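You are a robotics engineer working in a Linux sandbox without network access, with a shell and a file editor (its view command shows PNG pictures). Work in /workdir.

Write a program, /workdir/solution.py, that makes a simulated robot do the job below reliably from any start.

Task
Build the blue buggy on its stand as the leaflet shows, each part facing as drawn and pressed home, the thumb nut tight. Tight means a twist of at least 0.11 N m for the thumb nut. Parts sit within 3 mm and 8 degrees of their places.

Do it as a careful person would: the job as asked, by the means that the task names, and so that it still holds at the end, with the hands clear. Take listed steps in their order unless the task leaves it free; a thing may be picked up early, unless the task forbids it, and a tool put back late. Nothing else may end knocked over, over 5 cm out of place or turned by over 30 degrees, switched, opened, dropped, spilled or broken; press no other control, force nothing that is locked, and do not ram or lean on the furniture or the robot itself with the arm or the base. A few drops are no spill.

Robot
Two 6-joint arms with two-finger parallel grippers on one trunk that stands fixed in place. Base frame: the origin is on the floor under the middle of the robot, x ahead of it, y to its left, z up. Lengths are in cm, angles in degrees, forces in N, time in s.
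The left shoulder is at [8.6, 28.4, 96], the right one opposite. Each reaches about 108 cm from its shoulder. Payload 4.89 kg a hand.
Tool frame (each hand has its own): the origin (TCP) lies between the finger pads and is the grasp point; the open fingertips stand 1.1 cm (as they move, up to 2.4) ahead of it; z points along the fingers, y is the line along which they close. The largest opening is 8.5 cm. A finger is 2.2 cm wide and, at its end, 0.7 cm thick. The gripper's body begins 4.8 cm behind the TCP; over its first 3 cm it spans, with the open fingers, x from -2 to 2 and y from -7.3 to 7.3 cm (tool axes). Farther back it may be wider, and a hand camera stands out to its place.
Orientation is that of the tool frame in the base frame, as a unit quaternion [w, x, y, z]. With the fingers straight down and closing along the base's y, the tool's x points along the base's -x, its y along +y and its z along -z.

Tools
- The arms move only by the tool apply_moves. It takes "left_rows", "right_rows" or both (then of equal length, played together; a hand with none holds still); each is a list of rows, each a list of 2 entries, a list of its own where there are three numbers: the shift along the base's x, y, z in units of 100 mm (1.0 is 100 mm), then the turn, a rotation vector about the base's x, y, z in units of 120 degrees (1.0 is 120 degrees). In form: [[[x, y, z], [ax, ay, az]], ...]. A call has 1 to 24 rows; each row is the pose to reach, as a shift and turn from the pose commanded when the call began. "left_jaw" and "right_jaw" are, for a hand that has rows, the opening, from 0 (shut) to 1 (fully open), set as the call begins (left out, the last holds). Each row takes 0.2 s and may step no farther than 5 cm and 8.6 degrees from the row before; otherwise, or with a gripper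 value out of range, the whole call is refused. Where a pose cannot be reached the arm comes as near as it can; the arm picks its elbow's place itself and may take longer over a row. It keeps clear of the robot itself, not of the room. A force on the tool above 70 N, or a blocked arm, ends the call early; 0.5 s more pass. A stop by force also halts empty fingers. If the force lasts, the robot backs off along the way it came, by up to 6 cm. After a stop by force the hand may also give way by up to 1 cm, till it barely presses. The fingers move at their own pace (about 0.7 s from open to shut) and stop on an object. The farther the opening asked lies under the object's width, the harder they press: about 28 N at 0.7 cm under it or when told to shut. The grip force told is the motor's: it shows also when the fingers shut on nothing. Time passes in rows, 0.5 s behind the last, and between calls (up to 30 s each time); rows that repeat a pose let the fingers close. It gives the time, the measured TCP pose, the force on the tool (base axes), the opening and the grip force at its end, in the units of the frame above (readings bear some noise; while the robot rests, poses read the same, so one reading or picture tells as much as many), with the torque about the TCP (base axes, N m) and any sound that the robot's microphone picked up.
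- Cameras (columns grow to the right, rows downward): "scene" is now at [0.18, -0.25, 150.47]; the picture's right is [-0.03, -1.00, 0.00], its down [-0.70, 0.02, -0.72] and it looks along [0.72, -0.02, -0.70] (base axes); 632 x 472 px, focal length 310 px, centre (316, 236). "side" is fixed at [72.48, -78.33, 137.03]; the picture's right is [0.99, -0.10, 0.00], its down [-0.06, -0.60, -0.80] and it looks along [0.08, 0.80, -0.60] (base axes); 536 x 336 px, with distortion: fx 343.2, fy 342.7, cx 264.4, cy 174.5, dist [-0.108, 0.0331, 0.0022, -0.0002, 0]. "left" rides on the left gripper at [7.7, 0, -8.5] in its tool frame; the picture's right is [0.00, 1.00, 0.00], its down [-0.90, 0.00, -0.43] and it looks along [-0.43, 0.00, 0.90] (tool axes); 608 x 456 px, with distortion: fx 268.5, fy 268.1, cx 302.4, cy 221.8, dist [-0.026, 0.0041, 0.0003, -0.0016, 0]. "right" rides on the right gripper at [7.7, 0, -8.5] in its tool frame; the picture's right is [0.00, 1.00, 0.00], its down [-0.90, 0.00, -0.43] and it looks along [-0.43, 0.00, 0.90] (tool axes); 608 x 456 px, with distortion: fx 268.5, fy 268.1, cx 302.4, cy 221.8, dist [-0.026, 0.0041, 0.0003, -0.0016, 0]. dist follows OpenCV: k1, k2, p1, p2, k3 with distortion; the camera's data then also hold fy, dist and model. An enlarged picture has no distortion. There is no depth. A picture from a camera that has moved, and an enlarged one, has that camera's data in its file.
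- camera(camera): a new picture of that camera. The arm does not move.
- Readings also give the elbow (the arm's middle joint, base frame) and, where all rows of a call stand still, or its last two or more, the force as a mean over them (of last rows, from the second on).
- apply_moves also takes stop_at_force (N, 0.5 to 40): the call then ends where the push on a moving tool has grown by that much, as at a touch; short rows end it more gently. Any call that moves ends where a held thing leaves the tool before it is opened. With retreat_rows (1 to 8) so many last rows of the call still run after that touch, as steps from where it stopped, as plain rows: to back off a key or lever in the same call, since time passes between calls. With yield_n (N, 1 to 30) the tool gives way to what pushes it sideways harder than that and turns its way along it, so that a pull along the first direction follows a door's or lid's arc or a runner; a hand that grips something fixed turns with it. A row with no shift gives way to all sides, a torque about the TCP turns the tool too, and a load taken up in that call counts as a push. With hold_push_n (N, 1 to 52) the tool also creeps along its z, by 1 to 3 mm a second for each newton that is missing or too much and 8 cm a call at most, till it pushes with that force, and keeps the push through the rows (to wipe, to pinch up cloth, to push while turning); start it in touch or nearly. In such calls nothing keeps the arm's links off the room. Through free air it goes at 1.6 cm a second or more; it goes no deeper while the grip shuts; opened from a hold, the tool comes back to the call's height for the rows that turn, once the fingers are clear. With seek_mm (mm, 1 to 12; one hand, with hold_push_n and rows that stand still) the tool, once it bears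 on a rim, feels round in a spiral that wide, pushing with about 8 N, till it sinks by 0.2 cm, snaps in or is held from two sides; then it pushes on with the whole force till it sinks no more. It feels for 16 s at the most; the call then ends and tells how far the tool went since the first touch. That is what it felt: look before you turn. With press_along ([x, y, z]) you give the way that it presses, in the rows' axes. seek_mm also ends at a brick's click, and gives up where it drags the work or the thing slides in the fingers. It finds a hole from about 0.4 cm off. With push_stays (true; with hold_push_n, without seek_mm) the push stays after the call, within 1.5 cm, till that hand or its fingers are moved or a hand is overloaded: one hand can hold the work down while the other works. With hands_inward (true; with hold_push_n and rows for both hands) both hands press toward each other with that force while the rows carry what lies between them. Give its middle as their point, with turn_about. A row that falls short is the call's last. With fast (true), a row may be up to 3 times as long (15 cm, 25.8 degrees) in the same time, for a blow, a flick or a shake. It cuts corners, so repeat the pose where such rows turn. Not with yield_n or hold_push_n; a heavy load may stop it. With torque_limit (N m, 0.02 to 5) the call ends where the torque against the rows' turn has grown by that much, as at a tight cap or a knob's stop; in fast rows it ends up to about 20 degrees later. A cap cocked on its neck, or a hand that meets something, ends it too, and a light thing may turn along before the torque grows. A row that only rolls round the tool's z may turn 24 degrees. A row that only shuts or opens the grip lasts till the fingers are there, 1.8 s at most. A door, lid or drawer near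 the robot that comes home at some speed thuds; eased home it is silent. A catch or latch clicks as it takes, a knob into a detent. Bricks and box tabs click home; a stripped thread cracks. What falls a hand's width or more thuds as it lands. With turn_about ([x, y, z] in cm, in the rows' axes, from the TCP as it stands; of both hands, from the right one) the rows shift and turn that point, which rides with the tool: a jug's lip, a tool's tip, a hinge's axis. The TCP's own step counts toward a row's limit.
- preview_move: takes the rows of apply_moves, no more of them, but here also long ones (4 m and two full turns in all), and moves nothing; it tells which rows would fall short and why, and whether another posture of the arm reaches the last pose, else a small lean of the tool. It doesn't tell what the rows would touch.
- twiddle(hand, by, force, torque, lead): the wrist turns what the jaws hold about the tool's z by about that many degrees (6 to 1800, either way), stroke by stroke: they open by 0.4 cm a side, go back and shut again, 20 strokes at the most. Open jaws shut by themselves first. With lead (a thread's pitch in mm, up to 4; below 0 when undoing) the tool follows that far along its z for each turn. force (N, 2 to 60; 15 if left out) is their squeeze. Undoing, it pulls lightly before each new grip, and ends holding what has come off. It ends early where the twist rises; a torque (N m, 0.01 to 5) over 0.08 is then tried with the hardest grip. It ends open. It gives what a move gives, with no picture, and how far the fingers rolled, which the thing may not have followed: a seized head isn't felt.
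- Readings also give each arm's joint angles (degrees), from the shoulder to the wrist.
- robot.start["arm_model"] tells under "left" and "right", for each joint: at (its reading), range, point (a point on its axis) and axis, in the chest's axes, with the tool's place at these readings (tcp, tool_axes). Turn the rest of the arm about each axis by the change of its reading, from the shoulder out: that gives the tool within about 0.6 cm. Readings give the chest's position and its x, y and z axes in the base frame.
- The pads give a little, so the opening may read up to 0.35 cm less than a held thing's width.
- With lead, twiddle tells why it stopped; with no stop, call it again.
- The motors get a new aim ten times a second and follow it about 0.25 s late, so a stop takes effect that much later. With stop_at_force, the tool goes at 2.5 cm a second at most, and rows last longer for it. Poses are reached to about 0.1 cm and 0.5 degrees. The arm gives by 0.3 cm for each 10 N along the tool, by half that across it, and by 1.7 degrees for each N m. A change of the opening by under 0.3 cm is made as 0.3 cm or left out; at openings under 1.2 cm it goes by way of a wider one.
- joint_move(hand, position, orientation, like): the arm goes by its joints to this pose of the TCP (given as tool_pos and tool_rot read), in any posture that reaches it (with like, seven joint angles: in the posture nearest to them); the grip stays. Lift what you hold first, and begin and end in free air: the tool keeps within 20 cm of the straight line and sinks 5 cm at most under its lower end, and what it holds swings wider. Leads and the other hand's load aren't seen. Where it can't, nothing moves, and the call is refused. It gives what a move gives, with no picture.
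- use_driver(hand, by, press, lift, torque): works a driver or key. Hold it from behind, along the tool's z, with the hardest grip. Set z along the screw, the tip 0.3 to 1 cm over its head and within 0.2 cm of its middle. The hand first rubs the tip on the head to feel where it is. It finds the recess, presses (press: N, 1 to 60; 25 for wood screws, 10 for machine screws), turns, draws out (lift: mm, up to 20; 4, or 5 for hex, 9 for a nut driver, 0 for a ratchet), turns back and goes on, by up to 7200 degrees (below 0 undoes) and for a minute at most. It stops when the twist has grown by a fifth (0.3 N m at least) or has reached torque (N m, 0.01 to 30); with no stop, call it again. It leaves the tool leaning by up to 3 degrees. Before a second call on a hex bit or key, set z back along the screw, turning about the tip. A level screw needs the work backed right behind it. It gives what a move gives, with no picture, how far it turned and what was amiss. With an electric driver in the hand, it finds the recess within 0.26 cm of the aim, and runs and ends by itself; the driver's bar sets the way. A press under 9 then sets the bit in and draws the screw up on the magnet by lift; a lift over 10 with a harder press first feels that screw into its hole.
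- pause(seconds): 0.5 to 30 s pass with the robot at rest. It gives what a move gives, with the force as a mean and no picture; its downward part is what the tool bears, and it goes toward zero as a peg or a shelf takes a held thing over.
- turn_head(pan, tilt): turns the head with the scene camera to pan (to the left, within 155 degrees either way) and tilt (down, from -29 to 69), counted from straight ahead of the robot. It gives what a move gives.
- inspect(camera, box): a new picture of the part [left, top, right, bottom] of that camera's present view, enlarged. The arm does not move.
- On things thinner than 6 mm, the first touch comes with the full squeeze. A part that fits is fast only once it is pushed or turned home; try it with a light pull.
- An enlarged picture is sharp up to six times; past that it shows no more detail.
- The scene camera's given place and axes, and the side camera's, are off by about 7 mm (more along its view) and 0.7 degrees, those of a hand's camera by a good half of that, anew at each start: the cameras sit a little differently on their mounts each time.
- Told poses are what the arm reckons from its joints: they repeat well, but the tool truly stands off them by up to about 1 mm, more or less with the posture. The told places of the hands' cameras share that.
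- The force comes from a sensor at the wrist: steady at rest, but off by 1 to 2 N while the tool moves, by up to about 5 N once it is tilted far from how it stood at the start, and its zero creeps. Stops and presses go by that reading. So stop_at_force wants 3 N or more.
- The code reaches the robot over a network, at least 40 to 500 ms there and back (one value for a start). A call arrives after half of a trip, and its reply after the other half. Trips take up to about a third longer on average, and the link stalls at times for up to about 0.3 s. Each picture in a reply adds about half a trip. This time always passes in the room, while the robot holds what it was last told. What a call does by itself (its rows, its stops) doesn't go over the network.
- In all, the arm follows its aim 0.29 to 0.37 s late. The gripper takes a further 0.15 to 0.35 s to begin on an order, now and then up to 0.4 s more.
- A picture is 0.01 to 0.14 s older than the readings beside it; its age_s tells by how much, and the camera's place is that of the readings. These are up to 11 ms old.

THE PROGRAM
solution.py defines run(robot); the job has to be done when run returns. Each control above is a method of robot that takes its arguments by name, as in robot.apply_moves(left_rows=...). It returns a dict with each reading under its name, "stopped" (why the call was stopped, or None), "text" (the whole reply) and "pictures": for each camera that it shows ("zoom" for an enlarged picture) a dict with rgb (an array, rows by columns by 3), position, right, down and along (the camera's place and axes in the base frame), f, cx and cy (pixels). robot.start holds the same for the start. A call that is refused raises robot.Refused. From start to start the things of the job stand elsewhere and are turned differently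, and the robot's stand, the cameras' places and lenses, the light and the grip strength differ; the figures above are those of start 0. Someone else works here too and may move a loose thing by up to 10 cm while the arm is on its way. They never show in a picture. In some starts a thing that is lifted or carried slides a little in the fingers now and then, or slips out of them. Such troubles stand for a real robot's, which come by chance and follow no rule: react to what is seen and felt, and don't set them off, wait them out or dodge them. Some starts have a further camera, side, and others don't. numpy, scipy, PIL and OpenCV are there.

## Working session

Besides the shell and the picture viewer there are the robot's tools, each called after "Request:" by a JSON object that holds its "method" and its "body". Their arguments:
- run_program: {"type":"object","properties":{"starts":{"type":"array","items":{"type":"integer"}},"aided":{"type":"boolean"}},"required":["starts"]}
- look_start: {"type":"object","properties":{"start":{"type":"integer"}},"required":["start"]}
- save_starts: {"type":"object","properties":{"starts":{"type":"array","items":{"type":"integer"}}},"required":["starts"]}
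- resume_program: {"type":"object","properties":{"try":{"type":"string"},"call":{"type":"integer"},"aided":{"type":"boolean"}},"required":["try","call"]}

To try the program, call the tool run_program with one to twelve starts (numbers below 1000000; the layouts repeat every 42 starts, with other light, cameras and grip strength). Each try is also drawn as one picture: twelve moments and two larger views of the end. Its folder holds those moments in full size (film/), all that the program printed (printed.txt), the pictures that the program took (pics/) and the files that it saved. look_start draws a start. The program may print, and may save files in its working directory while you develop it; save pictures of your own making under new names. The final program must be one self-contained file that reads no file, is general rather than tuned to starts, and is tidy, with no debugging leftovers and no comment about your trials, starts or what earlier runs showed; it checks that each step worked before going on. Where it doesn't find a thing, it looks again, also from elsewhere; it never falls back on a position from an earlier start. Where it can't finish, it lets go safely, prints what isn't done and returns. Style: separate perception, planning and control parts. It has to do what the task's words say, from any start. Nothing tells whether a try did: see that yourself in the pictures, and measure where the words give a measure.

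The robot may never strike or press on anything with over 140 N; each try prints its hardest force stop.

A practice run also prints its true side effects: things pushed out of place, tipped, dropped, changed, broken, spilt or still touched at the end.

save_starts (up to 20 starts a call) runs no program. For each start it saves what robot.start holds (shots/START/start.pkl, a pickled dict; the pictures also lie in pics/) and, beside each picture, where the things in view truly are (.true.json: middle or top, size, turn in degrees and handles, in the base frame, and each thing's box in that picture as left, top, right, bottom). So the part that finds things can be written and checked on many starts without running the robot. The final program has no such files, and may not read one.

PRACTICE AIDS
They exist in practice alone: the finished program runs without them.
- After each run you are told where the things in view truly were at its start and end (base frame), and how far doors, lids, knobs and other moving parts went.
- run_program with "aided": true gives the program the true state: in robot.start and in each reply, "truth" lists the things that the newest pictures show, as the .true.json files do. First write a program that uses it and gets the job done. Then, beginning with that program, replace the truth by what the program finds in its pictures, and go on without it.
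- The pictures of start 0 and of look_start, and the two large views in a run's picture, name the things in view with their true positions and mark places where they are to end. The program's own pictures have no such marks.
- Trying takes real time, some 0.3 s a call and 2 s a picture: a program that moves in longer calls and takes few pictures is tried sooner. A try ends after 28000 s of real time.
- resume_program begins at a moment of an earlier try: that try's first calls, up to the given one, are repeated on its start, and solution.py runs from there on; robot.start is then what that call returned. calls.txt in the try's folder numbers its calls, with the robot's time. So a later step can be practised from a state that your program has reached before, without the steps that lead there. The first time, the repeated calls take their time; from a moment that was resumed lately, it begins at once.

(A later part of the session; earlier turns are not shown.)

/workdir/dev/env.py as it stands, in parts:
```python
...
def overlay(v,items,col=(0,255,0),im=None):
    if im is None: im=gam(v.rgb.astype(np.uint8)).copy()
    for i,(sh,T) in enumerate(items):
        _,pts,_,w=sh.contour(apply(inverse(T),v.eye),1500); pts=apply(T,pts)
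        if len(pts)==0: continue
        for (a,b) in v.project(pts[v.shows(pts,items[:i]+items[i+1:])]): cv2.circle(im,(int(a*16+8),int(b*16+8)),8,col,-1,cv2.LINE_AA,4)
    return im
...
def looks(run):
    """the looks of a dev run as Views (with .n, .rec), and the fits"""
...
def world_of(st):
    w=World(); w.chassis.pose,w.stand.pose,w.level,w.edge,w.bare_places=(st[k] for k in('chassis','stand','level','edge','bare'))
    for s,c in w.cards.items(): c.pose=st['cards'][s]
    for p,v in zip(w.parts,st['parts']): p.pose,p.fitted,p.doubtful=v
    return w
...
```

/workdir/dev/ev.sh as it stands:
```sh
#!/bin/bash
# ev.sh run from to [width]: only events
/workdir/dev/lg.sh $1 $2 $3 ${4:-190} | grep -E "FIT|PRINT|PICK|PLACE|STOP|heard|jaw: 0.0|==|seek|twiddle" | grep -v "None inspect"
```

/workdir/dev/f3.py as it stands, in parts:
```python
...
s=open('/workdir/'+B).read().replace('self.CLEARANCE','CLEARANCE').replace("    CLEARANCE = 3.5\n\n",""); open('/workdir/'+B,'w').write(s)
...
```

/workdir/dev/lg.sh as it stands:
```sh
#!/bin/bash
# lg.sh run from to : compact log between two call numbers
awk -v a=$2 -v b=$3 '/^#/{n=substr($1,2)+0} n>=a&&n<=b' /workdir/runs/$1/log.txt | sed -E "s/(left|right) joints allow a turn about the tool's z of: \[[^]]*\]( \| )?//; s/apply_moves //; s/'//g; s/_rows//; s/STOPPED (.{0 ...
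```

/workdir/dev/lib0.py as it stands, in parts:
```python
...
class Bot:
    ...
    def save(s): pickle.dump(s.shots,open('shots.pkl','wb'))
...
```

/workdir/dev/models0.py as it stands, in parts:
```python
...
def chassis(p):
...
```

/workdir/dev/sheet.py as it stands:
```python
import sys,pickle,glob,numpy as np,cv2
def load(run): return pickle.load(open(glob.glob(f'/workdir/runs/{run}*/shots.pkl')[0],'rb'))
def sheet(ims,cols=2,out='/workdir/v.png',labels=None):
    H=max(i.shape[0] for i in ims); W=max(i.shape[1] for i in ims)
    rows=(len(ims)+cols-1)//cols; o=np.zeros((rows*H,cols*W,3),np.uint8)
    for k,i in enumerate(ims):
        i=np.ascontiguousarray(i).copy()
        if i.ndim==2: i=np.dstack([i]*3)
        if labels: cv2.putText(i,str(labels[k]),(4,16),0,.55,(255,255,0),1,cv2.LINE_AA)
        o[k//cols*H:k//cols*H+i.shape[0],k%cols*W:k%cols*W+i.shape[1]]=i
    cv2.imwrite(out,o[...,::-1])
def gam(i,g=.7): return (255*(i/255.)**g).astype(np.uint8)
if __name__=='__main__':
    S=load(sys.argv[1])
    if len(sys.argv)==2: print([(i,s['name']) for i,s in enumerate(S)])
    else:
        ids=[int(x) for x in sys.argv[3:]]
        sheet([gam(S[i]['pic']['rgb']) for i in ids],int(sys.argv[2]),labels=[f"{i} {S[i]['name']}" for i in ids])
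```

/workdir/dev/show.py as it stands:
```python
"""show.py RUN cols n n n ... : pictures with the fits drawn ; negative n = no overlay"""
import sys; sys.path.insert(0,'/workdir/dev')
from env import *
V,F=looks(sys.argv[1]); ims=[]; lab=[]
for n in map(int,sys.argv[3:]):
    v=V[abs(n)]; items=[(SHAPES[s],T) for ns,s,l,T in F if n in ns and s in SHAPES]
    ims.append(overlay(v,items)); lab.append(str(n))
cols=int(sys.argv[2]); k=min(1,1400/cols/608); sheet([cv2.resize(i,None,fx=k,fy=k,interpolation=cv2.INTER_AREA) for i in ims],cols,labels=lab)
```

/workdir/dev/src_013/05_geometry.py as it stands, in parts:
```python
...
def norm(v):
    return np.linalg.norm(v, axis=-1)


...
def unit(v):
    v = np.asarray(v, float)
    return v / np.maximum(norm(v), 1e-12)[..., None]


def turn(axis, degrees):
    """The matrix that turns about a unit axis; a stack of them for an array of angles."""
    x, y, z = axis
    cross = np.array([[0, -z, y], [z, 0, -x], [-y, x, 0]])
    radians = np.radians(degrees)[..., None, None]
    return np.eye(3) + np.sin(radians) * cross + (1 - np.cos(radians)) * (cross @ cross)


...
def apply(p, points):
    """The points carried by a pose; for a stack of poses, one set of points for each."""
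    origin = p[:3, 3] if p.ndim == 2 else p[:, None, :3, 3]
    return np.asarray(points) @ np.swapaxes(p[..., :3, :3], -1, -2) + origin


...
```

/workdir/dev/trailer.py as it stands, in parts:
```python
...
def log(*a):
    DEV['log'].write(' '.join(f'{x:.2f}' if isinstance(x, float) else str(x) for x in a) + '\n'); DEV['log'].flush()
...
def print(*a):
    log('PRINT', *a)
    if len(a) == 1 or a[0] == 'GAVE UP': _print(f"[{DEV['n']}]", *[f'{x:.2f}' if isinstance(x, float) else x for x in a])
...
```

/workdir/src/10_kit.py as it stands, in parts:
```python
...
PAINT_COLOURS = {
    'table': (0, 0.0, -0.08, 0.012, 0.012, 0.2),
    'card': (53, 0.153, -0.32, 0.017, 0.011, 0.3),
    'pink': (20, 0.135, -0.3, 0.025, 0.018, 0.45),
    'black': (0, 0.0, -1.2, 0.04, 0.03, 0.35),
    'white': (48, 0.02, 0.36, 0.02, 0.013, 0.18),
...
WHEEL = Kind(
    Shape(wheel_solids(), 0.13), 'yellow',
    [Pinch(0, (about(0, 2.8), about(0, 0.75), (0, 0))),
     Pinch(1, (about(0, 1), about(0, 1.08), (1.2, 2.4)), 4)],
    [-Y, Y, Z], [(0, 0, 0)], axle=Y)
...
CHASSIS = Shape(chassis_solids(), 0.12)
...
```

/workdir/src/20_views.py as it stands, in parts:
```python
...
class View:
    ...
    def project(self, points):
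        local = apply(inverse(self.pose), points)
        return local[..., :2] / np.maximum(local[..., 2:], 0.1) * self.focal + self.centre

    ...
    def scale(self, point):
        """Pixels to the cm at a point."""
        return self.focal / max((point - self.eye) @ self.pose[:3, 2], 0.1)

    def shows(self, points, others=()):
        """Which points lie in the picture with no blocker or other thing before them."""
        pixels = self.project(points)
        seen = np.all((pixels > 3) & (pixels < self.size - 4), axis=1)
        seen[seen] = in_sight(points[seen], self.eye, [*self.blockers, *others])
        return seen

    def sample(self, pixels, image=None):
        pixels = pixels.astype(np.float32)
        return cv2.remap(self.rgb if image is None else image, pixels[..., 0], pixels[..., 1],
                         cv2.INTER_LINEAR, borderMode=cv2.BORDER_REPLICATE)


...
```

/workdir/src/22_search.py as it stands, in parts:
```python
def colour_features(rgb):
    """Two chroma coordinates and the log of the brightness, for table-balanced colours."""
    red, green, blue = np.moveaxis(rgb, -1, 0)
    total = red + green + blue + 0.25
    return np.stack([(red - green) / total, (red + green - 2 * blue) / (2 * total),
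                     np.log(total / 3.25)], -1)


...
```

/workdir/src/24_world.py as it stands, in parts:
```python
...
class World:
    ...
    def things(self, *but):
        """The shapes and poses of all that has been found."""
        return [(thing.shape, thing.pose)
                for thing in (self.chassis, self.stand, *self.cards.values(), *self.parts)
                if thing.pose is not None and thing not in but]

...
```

```bash
cd /workdir; python3 dev/show.py 018_start1 2 -567 -570 -605 -606; ls runs/018_start1 runs/018_start1/film; dev/ev.sh 018_start1 480 570 200 | head -60
```

```text
runs/018_start1:
calls.txt
film
film.png
log.txt
looks.pkl
pics
printed.txt
solution.py
state_102.pkl
state_125.pkl
state_151.pkl
state_178.pkl
state_202.pkl
state_231.pkl
state_264.pkl
state_291.pkl
state_316.pkl
state_381.pkl
state_449.pkl
state_497.pkl
state_570.pkl

runs/018_start1/film:
00_0s.png
01_35s.png
02_75s.png
03_129s.png
04_184s.png
05_259s.png
06_332s.png
07_585s.png
08_813s.png
09_1018s.png
10_1197s.png
11_1379s.png
   FIT find_in_hand sensor [480] e0.78 p0.74 n370 [ 76.1  -14.    78.85] up [ 1. -0.  0.] [-0.   -0.03 -0.01  0.05 -0.05  0.01]
   PLACE slot=True [69.84 -0.01 80.94] up [ 0. -0.  1.] tilt 30
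   FIT find_in_hand sensor [485] e0.72 p0.72 n370 [69.37 -0.02 82.18] up [0.01 0.   1.  ] [-0.01  0.   -0.01 -0.01  0.09 -0.01]
   FIT find_in_hand sensor [486] e0.65 p0.66 n372 [69.35 -0.01 82.17] up [0. 0. 1.] [-0.01 -0.   -0.01  0.03  0.19 -0.01]
   FIT _line_up chassis [486] e0.69 p0.68 n186 [78.36 -0.09 80.56] up [ 0. -0.  1.] [ 0.01 -0.06 -0.08 -0.02 -0.06  0.03]
#488 1113.0 {left: 8, stop_at_force: 4} -> [71.01, -0.08, 83.45] F[-1.0, -0.2, 1.1] gap 4.48 STOPPED stopped in row 6 (left hand): force
PRINT distance sensor left 0.59
#489 1115.2 {left: 7, stop_at_force: 8} -> [71.0, -0.1, 83.25] F[-0.7, 0.1, 2.6] gap 4.48 STOPPED stopped in row 7 (left hand): force
PRINT distance sensor left after push 0.39
#490 1119.5 {stop_at_force: 12, left: 24} -> [71.05, -0.09, 82.88] F[0.1, -0.4, 3.9] gap 4.48 STOPPED stopped in row 19 (left hand): force
PRINT distance sensor force 12 True left 0.02
   FIT track_chassis chassis [494, 497] e0.73 p0.70 n437 [78.43 -0.08 80.67] up [0. 0. 1.] [ 0.09 -0.05  0.03  0.07 -0.16  0.16]
   FIT _check sensor [494, 497] e0.73 p0.49 n754 [69.46 -0.11 80.51] up [ 0.01 -0.    1.  ] [ 0.04  0.01  0.07 -0.31 -0.38 -0.31]
   FIT _check sensor [494, 497] e0.73 p0.49 n754 [69.46 -0.11 80.51] up [ 0.01 -0.    1.  ] [-0.01 -0.01 -0.   -0.29 -0.19 -0.21]
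   MISFIT distance sensor [-0.    0.02  0.41] [-0.01 -0.01 -0.   -0.29 -0.19 -0.21]
===== install right lamp from call 497 real 1881
   PICK right lamp right cost 18.2 hold 4.1 w 1.73 open 2.7 tilt 26 at [0.04 1.63 2.38]
   FIT pick lamp [500] e0.77 p0.41 n182 [ 65.55 -13.26  74.72] up [-0.    0.98  0.19] [-0.03 -0.01  0.01  0.01  0.02 -0.15]
#503 1142.2 {right: 1, right_jaw: 0.0} -> [64.74, -10.75, 76.96] F[0.5, 0.3, 2.1] gap 1.64  
   FIT find_in_hand lamp [505] e0.76 p0.15 n69 [ 65.48 -13.25  78.23] up [-0.01  0.98  0.19] [ 0.03  0.01 -0.01  0.03 -0.02 -0.06]
   PLACE slot=True [69.74 -3.81 81.04] up [ 0. -0.  1.] tilt 52
   FIT find_in_hand lamp [510] e0.77 p0.31 n68 [69.86 -3.79 82.32] up [ 0.01 -0.    1.  ] [-0.   -0.   -0.   -0.01 -0.03 -0.05]
   FIT find_in_hand lamp [511] e0.79 p0.30 n67 [69.85 -3.79 82.33] up [ 0.01 -0.    1.  ] [-0.   -0.   -0.   -0.01 -0.02 -0.04]
   FIT _line_up chassis [511] e0.78 p0.09 n37 [78.41  0.04 80.63] up [0. 0. 1.] [ 0.07  0.07 -0.02  0.   -0.01 -0.01]
#513 1158.2 {right: 10, stop_at_force: 4} -> [69.9, -2.11, 84.2] F[0.7, -0.2, 0.8] gap 1.64 STOPPED stopped in row 6 (right hand): force
PRINT right lamp left 0.79
#514 1159.8 {right: 9, stop_at_force: 8} -> [69.89, -2.09, 84.16] F[0.8, -0.3, 0.2] gap 0.0 STOPPED stopped in row 5 (right hand): force
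PRINT right lamp left after push 0.75
#515 1165.3 {right: 2, hold_push_n: 8, press_along: [0.0, -0.0, -1.0], seek_mm: 2} -> [70.06, -2.96, 82.14] F[0.4, -0.5, 2.4] gap 0.0 STOPPED stopped in row 2 (right hand): it sank and bears again, or
PRINT right lamp left after seek -1.27
#516 1169.6 {stop_at_force: 12, right: 24} -> [70.1, -2.98, 82.02] F[-0.2, -1.8, 3.8] gap 0.0 STOPPED stopped in row 18 (right hand): force
PRINT right lamp force 12 False left -1.39
#517 1173.6 {stop_at_force: 16, right: 24} -> [70.1, -2.98, 82.02] F[-0.4, -2.0, 4.6] gap 0.0 STOPPED stopped in row 17 (right hand): force
PRINT right lamp force 16 False left -1.39
#518 1177.7 {stop_at_force: 20, right: 24} -> [70.1, -2.98, 82.01] F[-0.4, -2.1, 5.0] gap 0.0 STOPPED stopped in row 18 (right hand): force
PRINT right lamp force 20 False left -1.40
#519 1181.8 {stop_at_force: 25, right: 24} -> [70.12, -2.97, 82.0] F[-0.6, -2.1, 5.5] gap 0.0 STOPPED stopped in row 17 (right hand): force
PRINT right lamp force 25 False left -1.41
#520 1185.9 {stop_at_force: 32, right: 24} -> [70.13, -2.96, 81.96] F[-1.0, -2.4, 5.3] gap 0.0 STOPPED stopped in row 17 (right hand): force
PRINT right lamp force 32 False left -1.45
   FIT find_in_hand lamp [521] e0.00 p0.23 n95 [70.17 -5.81 79.76] up [ 0.   -0.65  0.76] [  0.    -0.83   0.64 -40.07  -0.19   0.04]
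   MISFIT right lamp [-1.44  0.89  0.76] [ 0.32 -0.82 -1.44 -0.73 -0.05  0.23]
#522 1188.6 {right: 1, right_jaw: 0.09} -> [70.14, -2.97, 82.04] F[0.3, -0.4, 0.6] gap 0.8  
   FIT track_chassis chassis [525, 529] e0.67 p0.52 n211 [78.42  0.1  80.64] up [-0.  0.  1.] [ 0.08  0.13 -0.01  0.02  0.04 -0.25]
   FIT _check lamp [525, 529] e0.20 p0.03 n332 [70.12 -4.56 78.9 ] up [ 0.01 -0.    1.  ] [-0.05  0.01 -0.06  0.55 -0.78  1.06]
   FIT _check lamp [525, 529] e0.27 p0.04 n368 [69.93 -3.7  80.08] up [-0.04 -0.04  1.  ] [ 0.11 -0.02 -0.34 -2.5   2.36 -4.13]
PRINT right lamp: it doesnt show in its place
== locate right lamp
   FIT find_near lamp [531, 535] e0.43 p0.14 n286 [69.45 -2.74 80.62] up [0.37 0.06 0.93] [ -0.72   2.09   1.6  -13.05 -20.41 -85.67]
   FIT find_near lamp [541, 544] e0.79 p0.69 n671 [ 73.5  -15.46  75.35] up [ 0.01 -0.98  0.2 ] [-0.18  0.16  0.23  0.14 -0.79 -0.21]
   PICK right lamp right cost 13.8 hold 1.0 w 1.73 open 3.2 tilt 26 at [ 0.04 -2.06  0.83]
   FIT pick lamp [547] e0.82 p0.65 n202 [ 73.44 -15.43  75.31] up [ 0.01 -0.98  0.2 ] [-0.06  0.03 -0.04 -0.02  0.    0.02]
#550 1236.4 {right: 1, right_jaw: 0.0} -> [73.19, -14.43, 77.61] F[1.0, -0.4, 0.3] gap 1.72  
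   FIT find_in_hand lamp [552] e0.87 p0.22 n124 [ 73.38 -15.4   78.86] up [ 0.   -0.98  0.19] [ 0.02 -0.    0.04 -0.04  0.   -0.  ]
   PLACE slot=True [69.74 -3.81 81.04] up [ 0. -0.  1.] tilt 53
   FIT find_in_hand lamp [556] e0.87 p0.48 n125 [69.7  -3.83 82.38] up [0. 0. 1.] [ 0.   -0.    0.01 -0.01 -0.01  0.01]
   FIT find_in_hand lamp [557] e0.87 p0.44 n127 [69.7  -3.83 82.4 ] up [0. 0. 1.] [ 0.   -0.    0.01  0.02 -0.02  0.06]
   FIT _line_up chassis [557] e0.69 p0.68 n69 [78.33  0.03 80.64] up [ 0. -0.  1.] [-0.01  0.06 -0.   -0.   -0.   -0.05]
#559 1249.2 {right: 10, stop_at_force: 4} -> [69.76, -5.78, 82.6] F[-0.4, 1.0, 2.9] gap 1.72 STOPPED stopped in row 7 (right hand): force
PRINT right lamp left 0.75
```

View /workdir/v.png

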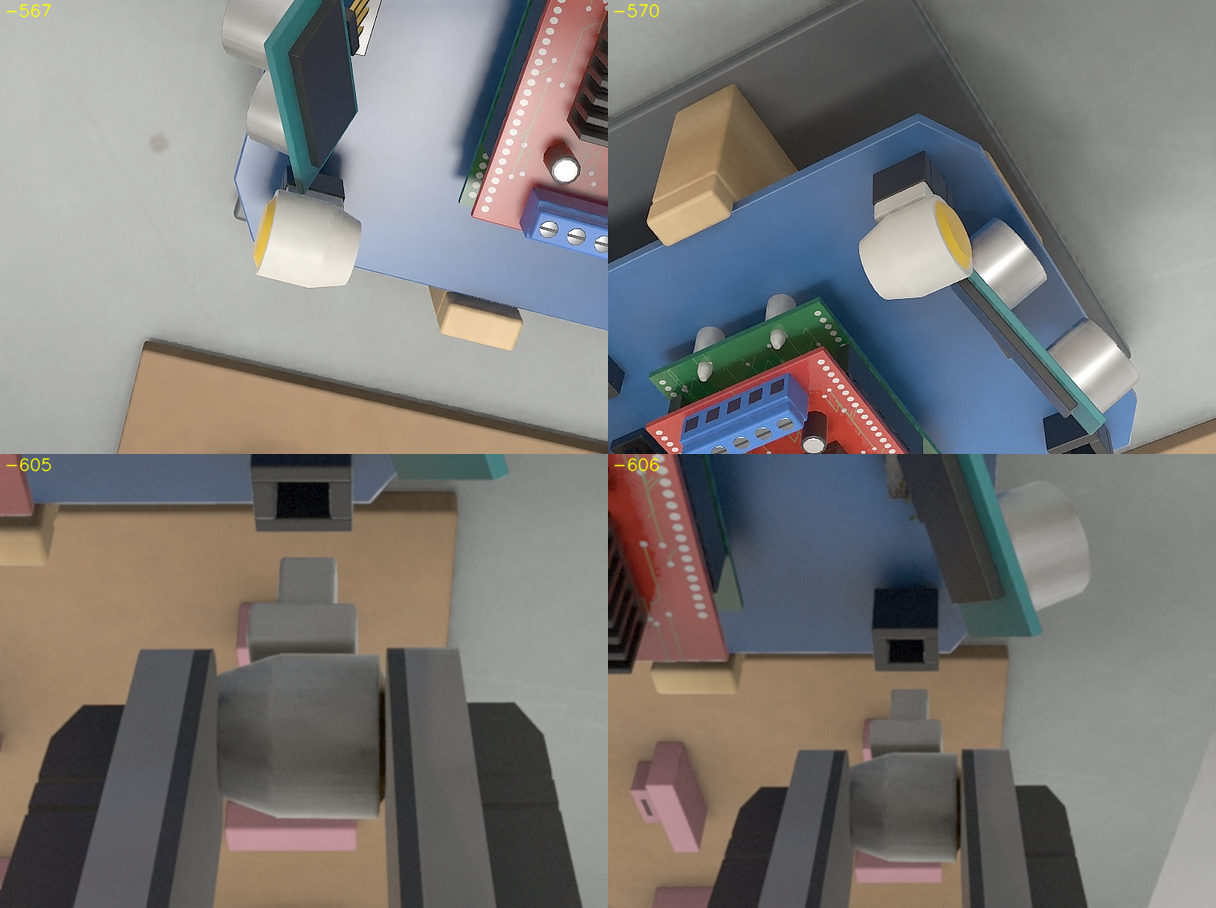

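```bash
cd /workdir/dev; cat > w6.py <<'E'
from env import *
V,F=looks('018_start1'); ims=[]
for n in (525,529,557,567,570,606):
    v=V[n]; w=world_of(v.rec['state']); s=w.parts[10]
    im=overlay(v,[(s.shape,s.pose),(CHASSIS,w.chassis.pose)]); cv2.putText(im,str(n),(4,18),0,.6,(255,255,0),2); ims.append(cv2.resize(im,(608,456)))
Image.fromarray(np.vstack([np.hstack(ims[i:i+2]) for i in range(0,6,2)])).save('/workdir/v.png')
E
python3 w6.py
```

```text
(no output)
```

View /workdir/v.png

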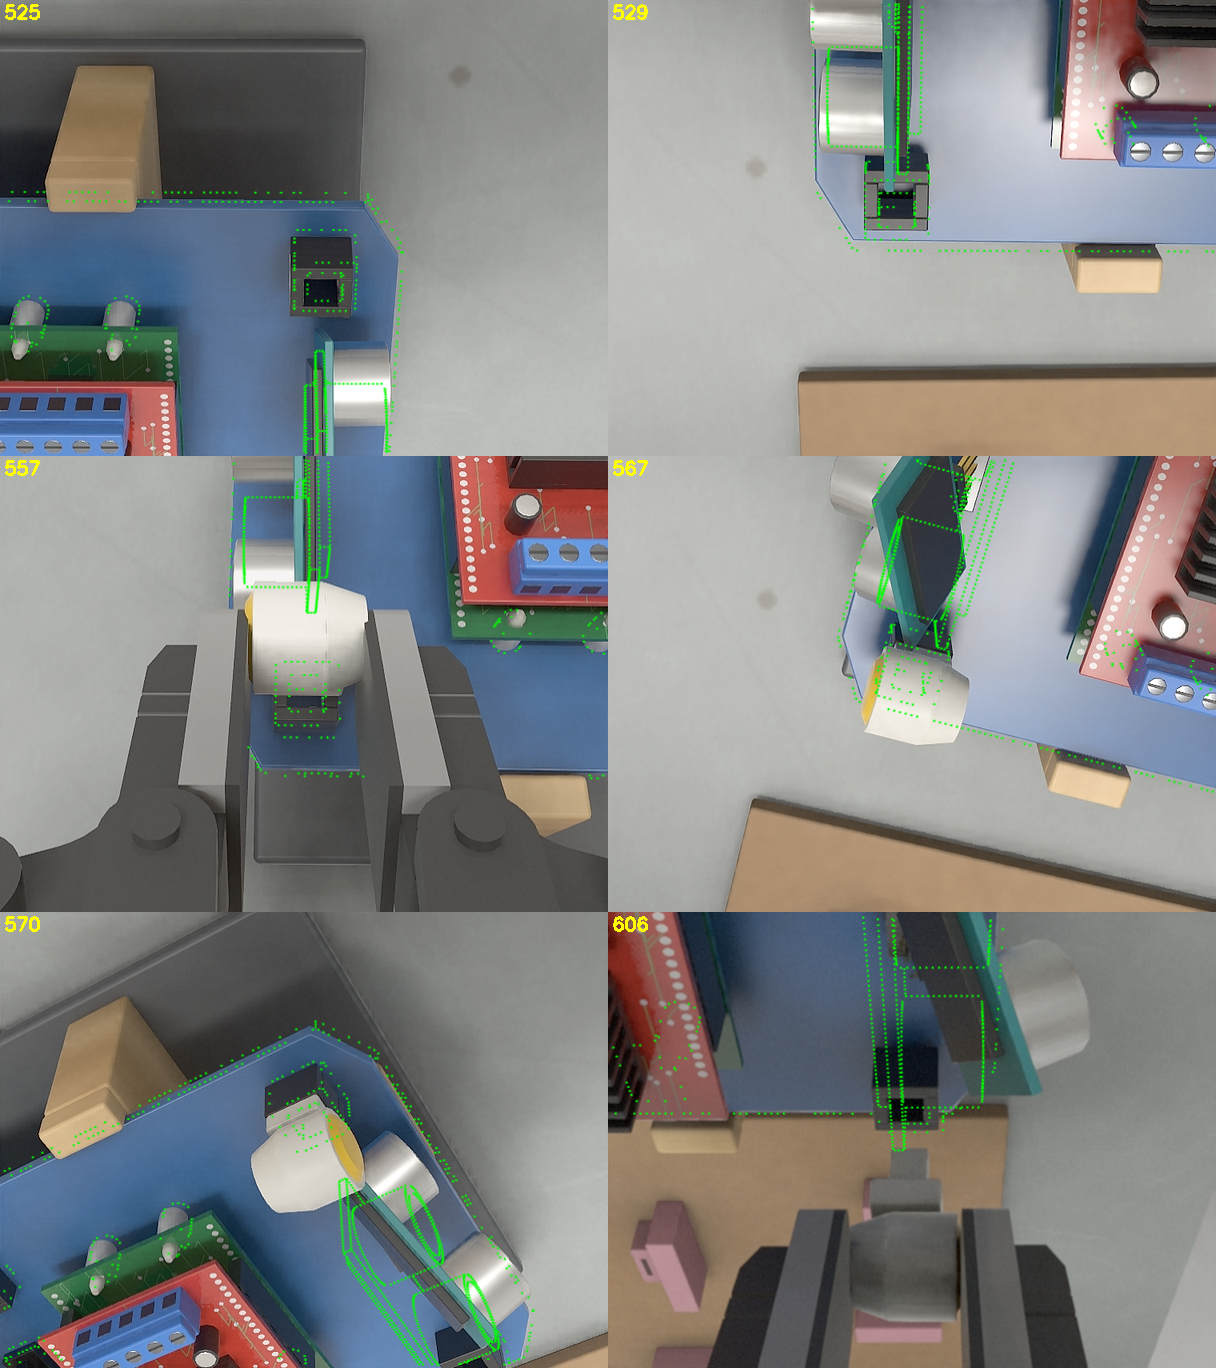

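```bash
cd /workdir/dev; cat > w7.py <<'E'
from env import *
rows=[]
ring=(np.array([1.0,1.25,1.5])[:,None,None]*(turn(Y,np.arange(0,360,5))@X))
for run in sorted(os.path.basename(d) for d in glob.glob('/workdir/runs/018_start*')):
    V,F=looks(run)
    for ns,name,label,T in F:
        if name!='wheel' or label not in('find_near','pick','find_in_hand'): continue
        for n in ns:
            v=V[n]; w=world_of(v.rec['state'])
            others=[(s,p) for s,p in w.things() if not(s is WHEEL.shape and norm(p[:3,3]-T[:3,3])<6)]
            for s in (-1,1):
                pts=apply(T,ring+s*1.1*Y); facing=unit(v.eye-T[:3,3]-s*1.1*T[:3,1])@T[:3,1]*s
                if facing<0.1: continue
                seen=v.shows(pts.reshape(-1,3),others).reshape(3,-1)
                if seen.mean()<0.2: continue
                L=np.log(v.sample(v.project(pts),cv2.GaussianBlur(v.rgb,(0,0),1.5)).mean(-1)+10)
                hp=L-0.5*(np.roll(L,6,1)+np.roll(L,-6,1)); ok=seen&np.roll(seen,6,1)&np.roll(seen,-6,1)
                if ok.mean()<0.15: continue
                ph=np.exp(6j*np.radians(np.arange(0,360,5)))
                h6=abs((hp*ph*ok).sum())/ok.sum()
                px=v.project(pts).reshape(-1,2); c=px.mean(0); r=v.scale(T[:3,3])*3
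                crop=cv2.resize(cv2.getRectSubPix(gam(v.rgb.astype(np.uint8)),(int(2*r),int(2*r)),tuple(c)),(100,100),interpolation=cv2.INTER_AREA)
                rows.append((run,n,label,s,facing,ok.mean(),np.abs(hp[ok]).mean(),h6,crop))
pickle.dump(rows,open('/tmp/w7.pkl','wb')); print(len(rows))
rows=[r for r in rows if r[2]=='find_near']; rows.sort(key=lambda r:r[7]); print(len(rows))
rows=rows[::max(1,len(rows)//120+1)]
ims=[]
for r in rows:
    im=r[-1].copy(); cv2.putText(im,f'{r[7]:.3f} {r[4]:.2f}',(2,12),0,.42,(255,0,0),1); cv2.putText(im,f'{r[6]:.2f} {r[5]:.1f}',(2,96),0,.42,(255,0,0),1); ims.append(im)
ims+= [ims[0]*0]*(-len(ims)%12)
Image.fromarray(np.vstack([np.hstack(ims[i:i+12]) for i in range(0,len(ims),12)])).save('/workdir/v.png')
E
python3 w7.py
```

```text
325
109
```

View /workdir/v.png

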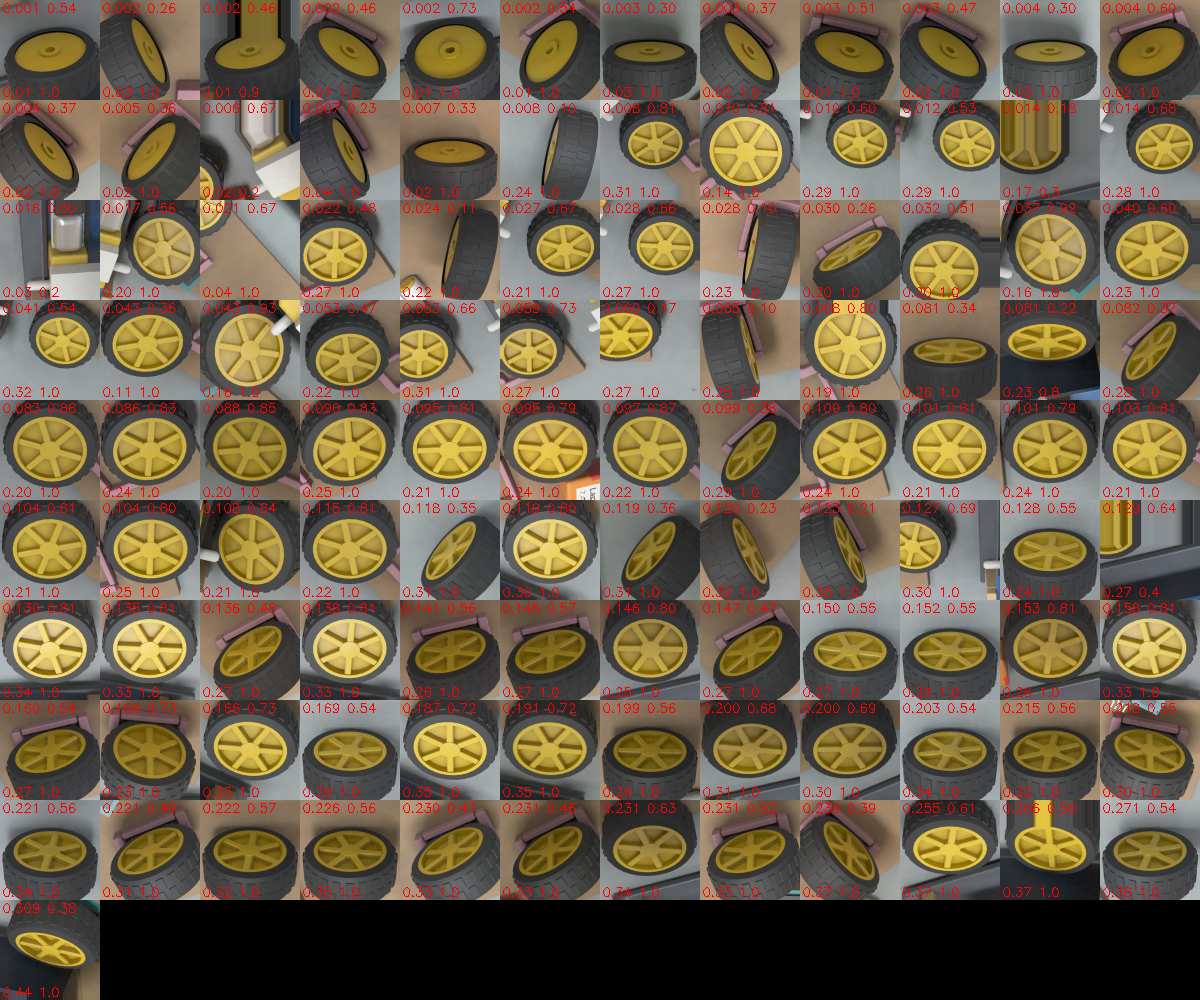

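```bash
cd /workdir/dev; cat > w8.py <<'E'
from env import *
out=[]
for run in sorted(os.path.basename(d) for d in glob.glob('/workdir/runs/01[678]_start*')):
    try: V,F=looks(run)
    except Exception as e: continue
    for ns,name,label,T in F:
        if name!='receiver' or label not in('find_near','_check'): continue
        for n in ns:
            v=V[n]; w=world_of(v.rec['state']); p=w.parts[9]; p.pose=T
            spots=p.mark_spots; seen=np.array([v.shows(s,w.things(p)) for s in spots])
            f=unit(v.eye-p.middle)@T[:3,2]
            if f<0.2 or seen.sum(1).min()<3: continue
            c=colour_features(v.sample(v.project(spots))/v.camera.white); o=np.average(c@turn(Z,PAINT_COLOURS['orange'][0])@X,1,seen)
            out.append((round(max(o),2),round(min(o),2),round(f,2),label[:4],run[2:3]+run[9:],n))
for o in sorted(set(out)): print(*o,end=' | ')
E
python3 w8.py; grep -n "def colour_features" -A12 ../src/20_views.py; sed -n 110,197p ../src/20_views.py
```

```text
0.11 0.01 0.22 find 76 95 | 0.12 0.01 0.21 find 76 95 | 0.14 0.0 0.42 find 78 562 | 0.16 0.0 0.35 find 72 612 | 0.16 0.01 0.38 find 72 612 | 0.16 0.01 0.4 find 87 100 | 0.17 0.0 0.38 find 80 98 | 0.18 0.0 0.26 find 83 481 | 0.19 0.0 0.52 find 72 686 | 0.19 0.0 0.52 find 72 709 | 0.19 0.0 0.52 find 72 778 | 0.19 0.0 0.52 find 72 803 | 0.19 0.0 0.52 find 72 875 | 0.19 0.0 0.52 find 72 946 | 0.19 0.0 0.53 find 72 755 | 0.19 0.01 0.48 find 811 91 | 0.19 0.01 0.52 find 72 828 | 0.2 0.0 0.52 find 72 663 | 0.2 0.0 0.52 find 72 732 | 0.2 0.0 0.52 find 72 852 | 0.2 0.0 0.53 find 72 640 | 0.2 0.0 0.53 find 72 923 | 0.2 0.01 0.47 find 78 747 | 0.2 0.01 0.48 find 78 586 | 0.2 0.01 0.48 find 78 701 | 0.2 0.01 0.48 find 78 724 | 0.2 0.01 0.49 find 78 678 | 0.2 0.01 0.49 find 78 771 | 0.2 0.01 0.5 find 78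 609 | 0.2 0.01 0.53 find 72 899 | 0.2 0.02 0.51 find 73 465 | 0.21 0.0 0.53 find 78 540 | 0.21 0.0 0.53 find 78 843 | 0.21 0.01 0.36 find 77 102 | 0.21 0.01 0.47 find 78 516 | 0.21 0.01 0.47 find 78 655 | 0.21 0.01 0.49 find 78 794 | 0.21 0.01 0.5 find 78 632 | 0.21 0.01 0.52 find 78 818 | 0.22 -0.0 0.35 find 77 416 | 0.22 0.02 0.56 find 78 491 | 0.24 -0.0 0.48 find 73 487 | 0.24 0.02 0.56 find 77 441 | 0.24 0.02 0.56 find 77 466 | 0.24 0.02 0.56 find 77 490 | 0.25 0.0 0.41 find 75 684 | 0.25 -0.0 0.46 find 81 90 | 0.25 0.0 0.61 find 75 709 | 0.25 0.01 0.77 find 76 464 | 0.25 0.02 0.4 find 76 491 | 0.25 0.02 0.56 find 77 795 | 0.25 0.02 0.57 find 77 820 | 0.26 0.0 0.53 find 72 93 | 0.26 0.0 0.53 find 82 92 | 0.26 -0.0 0.55 find 73 502 | 0.26 0.01 0.55 find 85 95 | 0.27 0.0 0.54 find 76 98 | 0.27 -0.0 0.6 find 83 95 | 0.27 0.01 0.43 find 78 99 | 0.27 0.01 0.43 find 88 98 | 0.27 0.01 0.5 find 78 419 | 0.27 0.01 0.54 find 75 106 | 0.27 0.01 0.81 _che 73 536 | 0.27 0.01 0.81 _che 85 1004 | 0.27 0.01 0.82 _che 75 739 | 0.27 0.02 0.58 find 77 631 | 0.27 0.02 0.58 find 77 725 | 0.28 -0.01 0.59 find 73 104 | 0.28 0.01 0.58 find 77 584 | 0.28 0.01 0.58 find 77 771 | 0.28 0.01 0.59 find 77 678 | 0.28 0.01 0.81 _che 83 555 | 0.28 0.01 0.81 _che 87 581 | 0.28 0.01 0.82 _che 88 463 | 0.28 0.02 0.6 find 77 537 | 0.29 0.01 0.66 _che 76 515 | 0.29 0.01 0.81 _che 73 550 | 0.29 0.01 0.81 _che 73 564 | 0.29 0.01 0.83 _che 80 572 | 0.29 0.02 0.56 find 87 554 | 0.3 0.0 0.64 _che 82 855 | 0.3 0.01 0.58 find 83 507 | 0.31 -0.0 0.6 find 72 572 | 0.32 -0.0 0.6 find 72 549 | 0.32 -0.0 0.77 find 83 483 | 0.32 0.01 0.81 _che 81 449 | 0.35 0.0 0.8 _che 82 853 | 0.35 0.06 0.34 find 81 419 | 0.36 0.0 0.92 _che 81 446 | 0.36 0.07 0.33 find 85 976 | 0.37 0.1 0.6 find 72 521 | 0.38 0.0 0.82 _che 76 513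 | 0.38 0.06 0.55 find 88 436 | 0.39 0.04 0.52 find 83 529 | 0.39 0.07 0.57 find 82 829 | 0.41 0.06 0.51 find 80 544 | 0.42 0.0 0.8 _che 75 736 | 0.42 0.0 0.82 _che 85 1001 | 0.42 0.01 0.82 _che 75 736 | 0.43 0.0 0.8 _che 73 533 | 0.43 0.0 0.81 _che 83 552 | 0.43 0.0 0.81 _che 87 578 | 0.43 0.01 0.81 _che 73 547 | 0.43 0.01 0.81 _che 73 561 | 0.43 0.01 0.82 _che 88 460 | 0.44 0.0 0.83 _che 80 569 |     points, normals = apply(where, points), normals @ where[:3, :3].T
    seen = view.shows(points, others) & view.shows(points + 0.06 * normals, others)
    index, points, normals, weights = index[seen], points[seen], normals[seen], weights[seen]
    levers = np.c_[normals, np.cross(points - where[:3, 3], normals)]
    pixel = 1 / view.scale(apply(where, shape.middle))
    if not len(points):
        return EdgeHits(index, normals, levers, weights, np.zeros((0, 1)), np.zeros((0, 1)), pixel)
    step = max(0.75 * pixel, reach / 22)
    offsets = np.arange(-int(reach / step) - 4, int(reach / step) + 5) * step
    at = view.project(points)
    across = (view.project(points + 0.01 * normals) - at) / 0.01
    along = unit(across) @ [[0, 1], [-1, 0]] * 1.5
    lines = at[:, None] + offsets[None, :, None] * across[:, None]
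    colours = sum(view.sample(lines + k * along[:, None]) for k in (-1, 0, 1)) / 3
    fine = ndimage.gaussian_filter1d(colours, 1.1, axis=1, order=1, mode='nearest')
    level = ndimage.gaussian_filter1d(colours.mean(2), 3, axis=1, mode='nearest')
    slope = norm(fine)
    left, middle, right = slope[:, :-2], slope[:, 1:-1], slope[:, 2:]
    peak = (middle > left) & (middle >= right)
    between = 0.5 * (left - right) / np.minimum(left - 2 * middle + right, -1e-6)
    contrast = np.maximum(middle - 1.2, 0) / (level[:, 1:-1] + 40)
    strengths = np.where(peak, contrast / (contrast + 0.025), 0)
    top = np.argsort(-strengths, axis=1)[:, :6]
    places = np.take_along_axis(offsets[1:-1] + step * np.clip(between, -1, 1), top, 1)
    return EdgeHits(index, normals, levers, weights, places,
                    np.take_along_axis(strengths, top, 1), pixel)


@dataclass
class Fit:
    """A pose found in pictures, how well it fits, and how sharply they fix it."""
    pose: np.ndarray
    edges: float
    information: np.ndarray
    seen: int
    paint: float = 0.0

    @property
    def score(self):
        return self.edges + self.paint

    @property
    def good(self):
        return self.edges > 0.42 and self.paint > 0.3 and self.score > 0.95

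    @property
    def confirmed(self):
        """Whether it bears out an expected pose; for that the edges do, where glare spoils colours."""
        return self.good or self.edges > 0.6 and self.seen > 50

    @property
    def evidence(self):
        return self.edges + 0.15 * np.log1p(self.seen)


def belief(where, shift, degrees, axes=np.eye(3)):
    """A prior: the pose, known to about these shifts along and angles about some axes."""
    spreads = np.r_[shift * np.ones(3), np.radians(degrees) * np.ones(3)]
    frame = np.kron(np.eye(2), axes) / spreads
    return where, frame @ frame.T


def levelled(where):
    return pose(where[:3, 3], shortest_turn(where[:3, 2], Z) @ where[:3, :3])


def refine(views, shape, where, spread=0.2, prior=None, others=(), most=400):
    """Fits the shape's edges to the pictures, starting from a pose about spread off.

    The prior is a pose and the information matrix of a twist away from it.
    """
    loose = np.diag([1.0] * 3 + [shape.radius ** 2] * 3)
    spreads = [s for s in (0.3, 0.18, 0.1) if s <= spread] + [0.055, 0.035]
    for wide in spreads:
        hits = [find_edges(v, shape, where, 2.5 * wide, others, most) for v in views]
        levers = np.concatenate([h.levers for h in hits])
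        twist = np.zeros(6)
        for narrow in np.linspace(1, 0.6, 5) * wide:
            offsets, trust = np.concatenate([h.match(twist, narrow) for h in hits], axis=1)
            information = (levers.T * trust) @ levers / 0.15 ** 2
            matrix, vector = information + 4 * loose, levers.T @ (trust * offsets) / 0.15 ** 2
            if prior is not None:
                matrix, vector = matrix + prior[1], vector + prior[1] @ twist_between(where, prior[0])
            twist = np.linalg.solve(matrix, vector)
        where = twisted(where, twist)
    found = sum(h.match(twist, 0.035)[1].sum() for h in hits)
    return Fit(where, found / max(sum(h.weights.sum() for h in hits), 20), information, len(levers))
```

```bash
cd /workdir; dev/lg.sh 018_start11 230 242 210; echo; dev/lg.sh 018_start2 612 622 210; sed -n 62,85p src/30_kinematics.py; python3 dev/show.py 018_start11 2 231 232
```

```text
#230 650.7 {right: 12} -> [88.77, -7.1, 86.29] F[0.1, -1.0, 0.3] gap 5.59  
#231 654.0 {right: 12} -> [88.3, -4.38, 86.24] F[0.2, -0.2, 0.1] gap 5.59  
#232 655.3 {right: 2} -> [88.16, -3.94, 86.24] F[0.1, 0.0, 0.7] gap 5.59  
#233 658.2 {right: 5, stop_at_force: 10} -> [88.19, -3.99, 81.29] F[0.1, 0.0, 0.2] gap 5.59  
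#234 None inspect {camera: right, box: [207, 206, 400, 350]}  
   FIT find_in_hand wheel [234] e0.59 p0.66 n389 [88.23 -3.23 79.88] up [ 0.  0. -1.] [ 0.01  0.    0.01 -0.16  0.02 -0.04]
#235 663.9 {left: 13, left_jaw: 0.0} -> [85.34, 17.24, 83.78] F[-0.9, 0.8, 0.4] gap 0.0  
#236 665.2 {left: 2} -> [88.41, 14.33, 81.71] F[-0.6, 0.4, 1.2] gap 0.0  
#237 669.5 {left: 17, stop_at_force: 3} -> [88.5, 12.79, 81.79] F[-0.3, 1.9, 2.5] gap 0.0  
#238 None inspect {camera: right, box: [162, 126, 450, 341]}  
   FIT find_in_hand wheel [238] e0.59 p0.60 n389 [88.26 -3.18 79.85] up [ 0.  0. -1.] [-0.    0.   -0.    0.03  0.02  0.02]
   FIT _line_up chassis [238] e0.74 p0.56 n227 [83.41  4.97 80.6 ] up [-0.  0.  1.] [ 0.07 -0.12 -0.    0.01  0.01 -0.05]
#239 671.8 {right: 1} -> [88.34, -3.27, 81.25] F[0.0, -0.2, -0.3] gap 5.59  
#240 674.0 {right: 11, stop_at_force: 4} -> [88.36, -2.85, 81.29] F[0.2, -1.0, -0.2] gap 5.59 STOPPED stopped in row 7 (right hand): force
PRINT right wheel left 0.79
#241 675.9 {right: 9, stop_at_force: 8} -> [88.38, -2.76, 81.32] F[-0.2, -1.9, -0.4] gap 5.59 STOPPED stopped in row 6 (right hand): force
PRINT right wheel left after push 0.70
#242 693.7 {right: 2, hold_push_n: 8, press_along: [0.0, 1.0, 0.0], seek_mm: 2} -> [88.33, -2.38, 81.28] F[0.8, -9.5, -0.1] gap 5.59  the right tool went since the first touch: [-0.01, 0.38, -0.01]
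PRINT right wheel left after seek 0.32

#612 None inspect {camera: right, box: [197, 230, 401, 383]}  
   FIT find_in_hand wheel [612] e0.68 p0.60 n379 [ 77.97 -13.65  80.99] up [-0.  0. -1.] [ 0.01  0.04  0.01  0.02 -0.01  0.02]
   PLACE slot=True [90.26  3.22 79.88] up [-0.34 -0.   -0.94] tilt 21
#613 1851.1 {right: 1} -> [77.32, -14.12, 84.96] F[-0.9, -0.9, -0.7] gap 5.57  
#614 1854.3 {right: 11} -> [90.55, 0.34, 85.08] F[-1.0, -0.8, 0.0] gap 5.57  
#615 1857.0 {right: 4, stop_at_force: 10} -> [90.53, 0.33, 81.04] F[-1.0, -0.4, 0.3] gap 5.57  
#616 None inspect {camera: right, box: [198, 231, 402, 384]}  
   FIT find_in_hand wheel [616] e0.66 p0.63 n381 [90.76  1.21 79.91] up [-0.34 -0.   -0.94] [-0.    0.   -0.   -0.02 -0.    0.01]
#617 1862.3 {left: 13, left_jaw: 0.0} -> [86.71, 18.3, 84.75] F[0.6, 0.2, 1.8] gap 0.0  
#618 1864.5 {left: 3, stop_at_force: 10} -> [86.75, 18.33, 81.69] F[0.7, 0.3, 2.0] gap 0.0  
#619 1869.0 {left: 17, stop_at_force: 3} -> [87.03, 17.08, 81.74] F[-0.2, 1.3, 1.2] gap 0.0 STOPPED stopped in row 17 (left hand): force
#620 None inspect {camera: right, box: [165, 235, 435, 438]}  
   FIT find_in_hand wheel [620] e0.64 p0.63 n388 [90.76  1.25 79.89] up [-0.34 -0.   -0.94] [-0.   -0.   -0.   -0.01 -0.   -0.02]
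   FIT _line_up chassis [620] e0.60 p0.56 n233 [83.98  8.15 80.74] up [ 0. -0.  1.] [ 0.05  0.03  0.1  -0.01 -0.15  0.09]
#621 1871.9 {right: 2} -> [90.42, 1.21, 81.1] F[-0.8, -1.3, 0.3] gap 5.57  
#622 1874.9 {right: 11, stop_at_force: 4} -> [90.26, 1.91, 81.18] F[-0.4, -1.7, 0.3] gap 5.57 STOPPED stopped in row 10 (right hand): force
PRINT right wheel left 0.50

    def strain(self, joints):
        """A cost that grows toward the arm's limits and its singular postures."""
        spare = np.minimum(joints - self.limits[:, 0], self.limits[:, 1] - joints).min(1)
        spare = np.minimum.reduce([spare - 4, joints[:, 2] - 12, 72 - abs(abs(joints[:, 4]) - 90)])
        ease = np.exp(-np.fmax(spare, 0) / 8)
        return np.where(spare > 0, 2 * ease + 8 * ease ** 4, np.inf)


class Relief:
    """The height of everything on the table, grown by several margins."""

    CELL, MARGINS = 0.1, (0.08, 0.2, 0.35, 0.6, 1.2)

    def __init__(self, world, *but):
        self.corner = np.array([world.edge - 12, world.chassis.pose[1, 3] - 64])
        self.wall = world.stand.pose[1, 3] + ROOM_TO_WALL
        heights = np.full((680, 1280), world.level, np.float32)
        heights[:int(11 / self.CELL)] = 0
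        for shape, where in world.things(*but):
            for solid, planes in zip(shape.solids, shape.solid_planes):
                self._raise(heights, apply(where, solid.corners), planes @ inverse(where), solid)
        self.grown = [self._grow(heights, margin / self.CELL) + margin for margin in self.MARGINS]
        self.roof = self._grow(self.grown[-1][::10, ::10].copy(), 5)Traceback (most recent call last):
  File "/workdir/dev/show.py", line 6, in <module>
    v=V[abs(n)]; items=[(SHAPES[s],T) for ns,s,l,T in F if n in ns and s in SHAPES]
      ~^^^^^^^^
KeyError: 231
```

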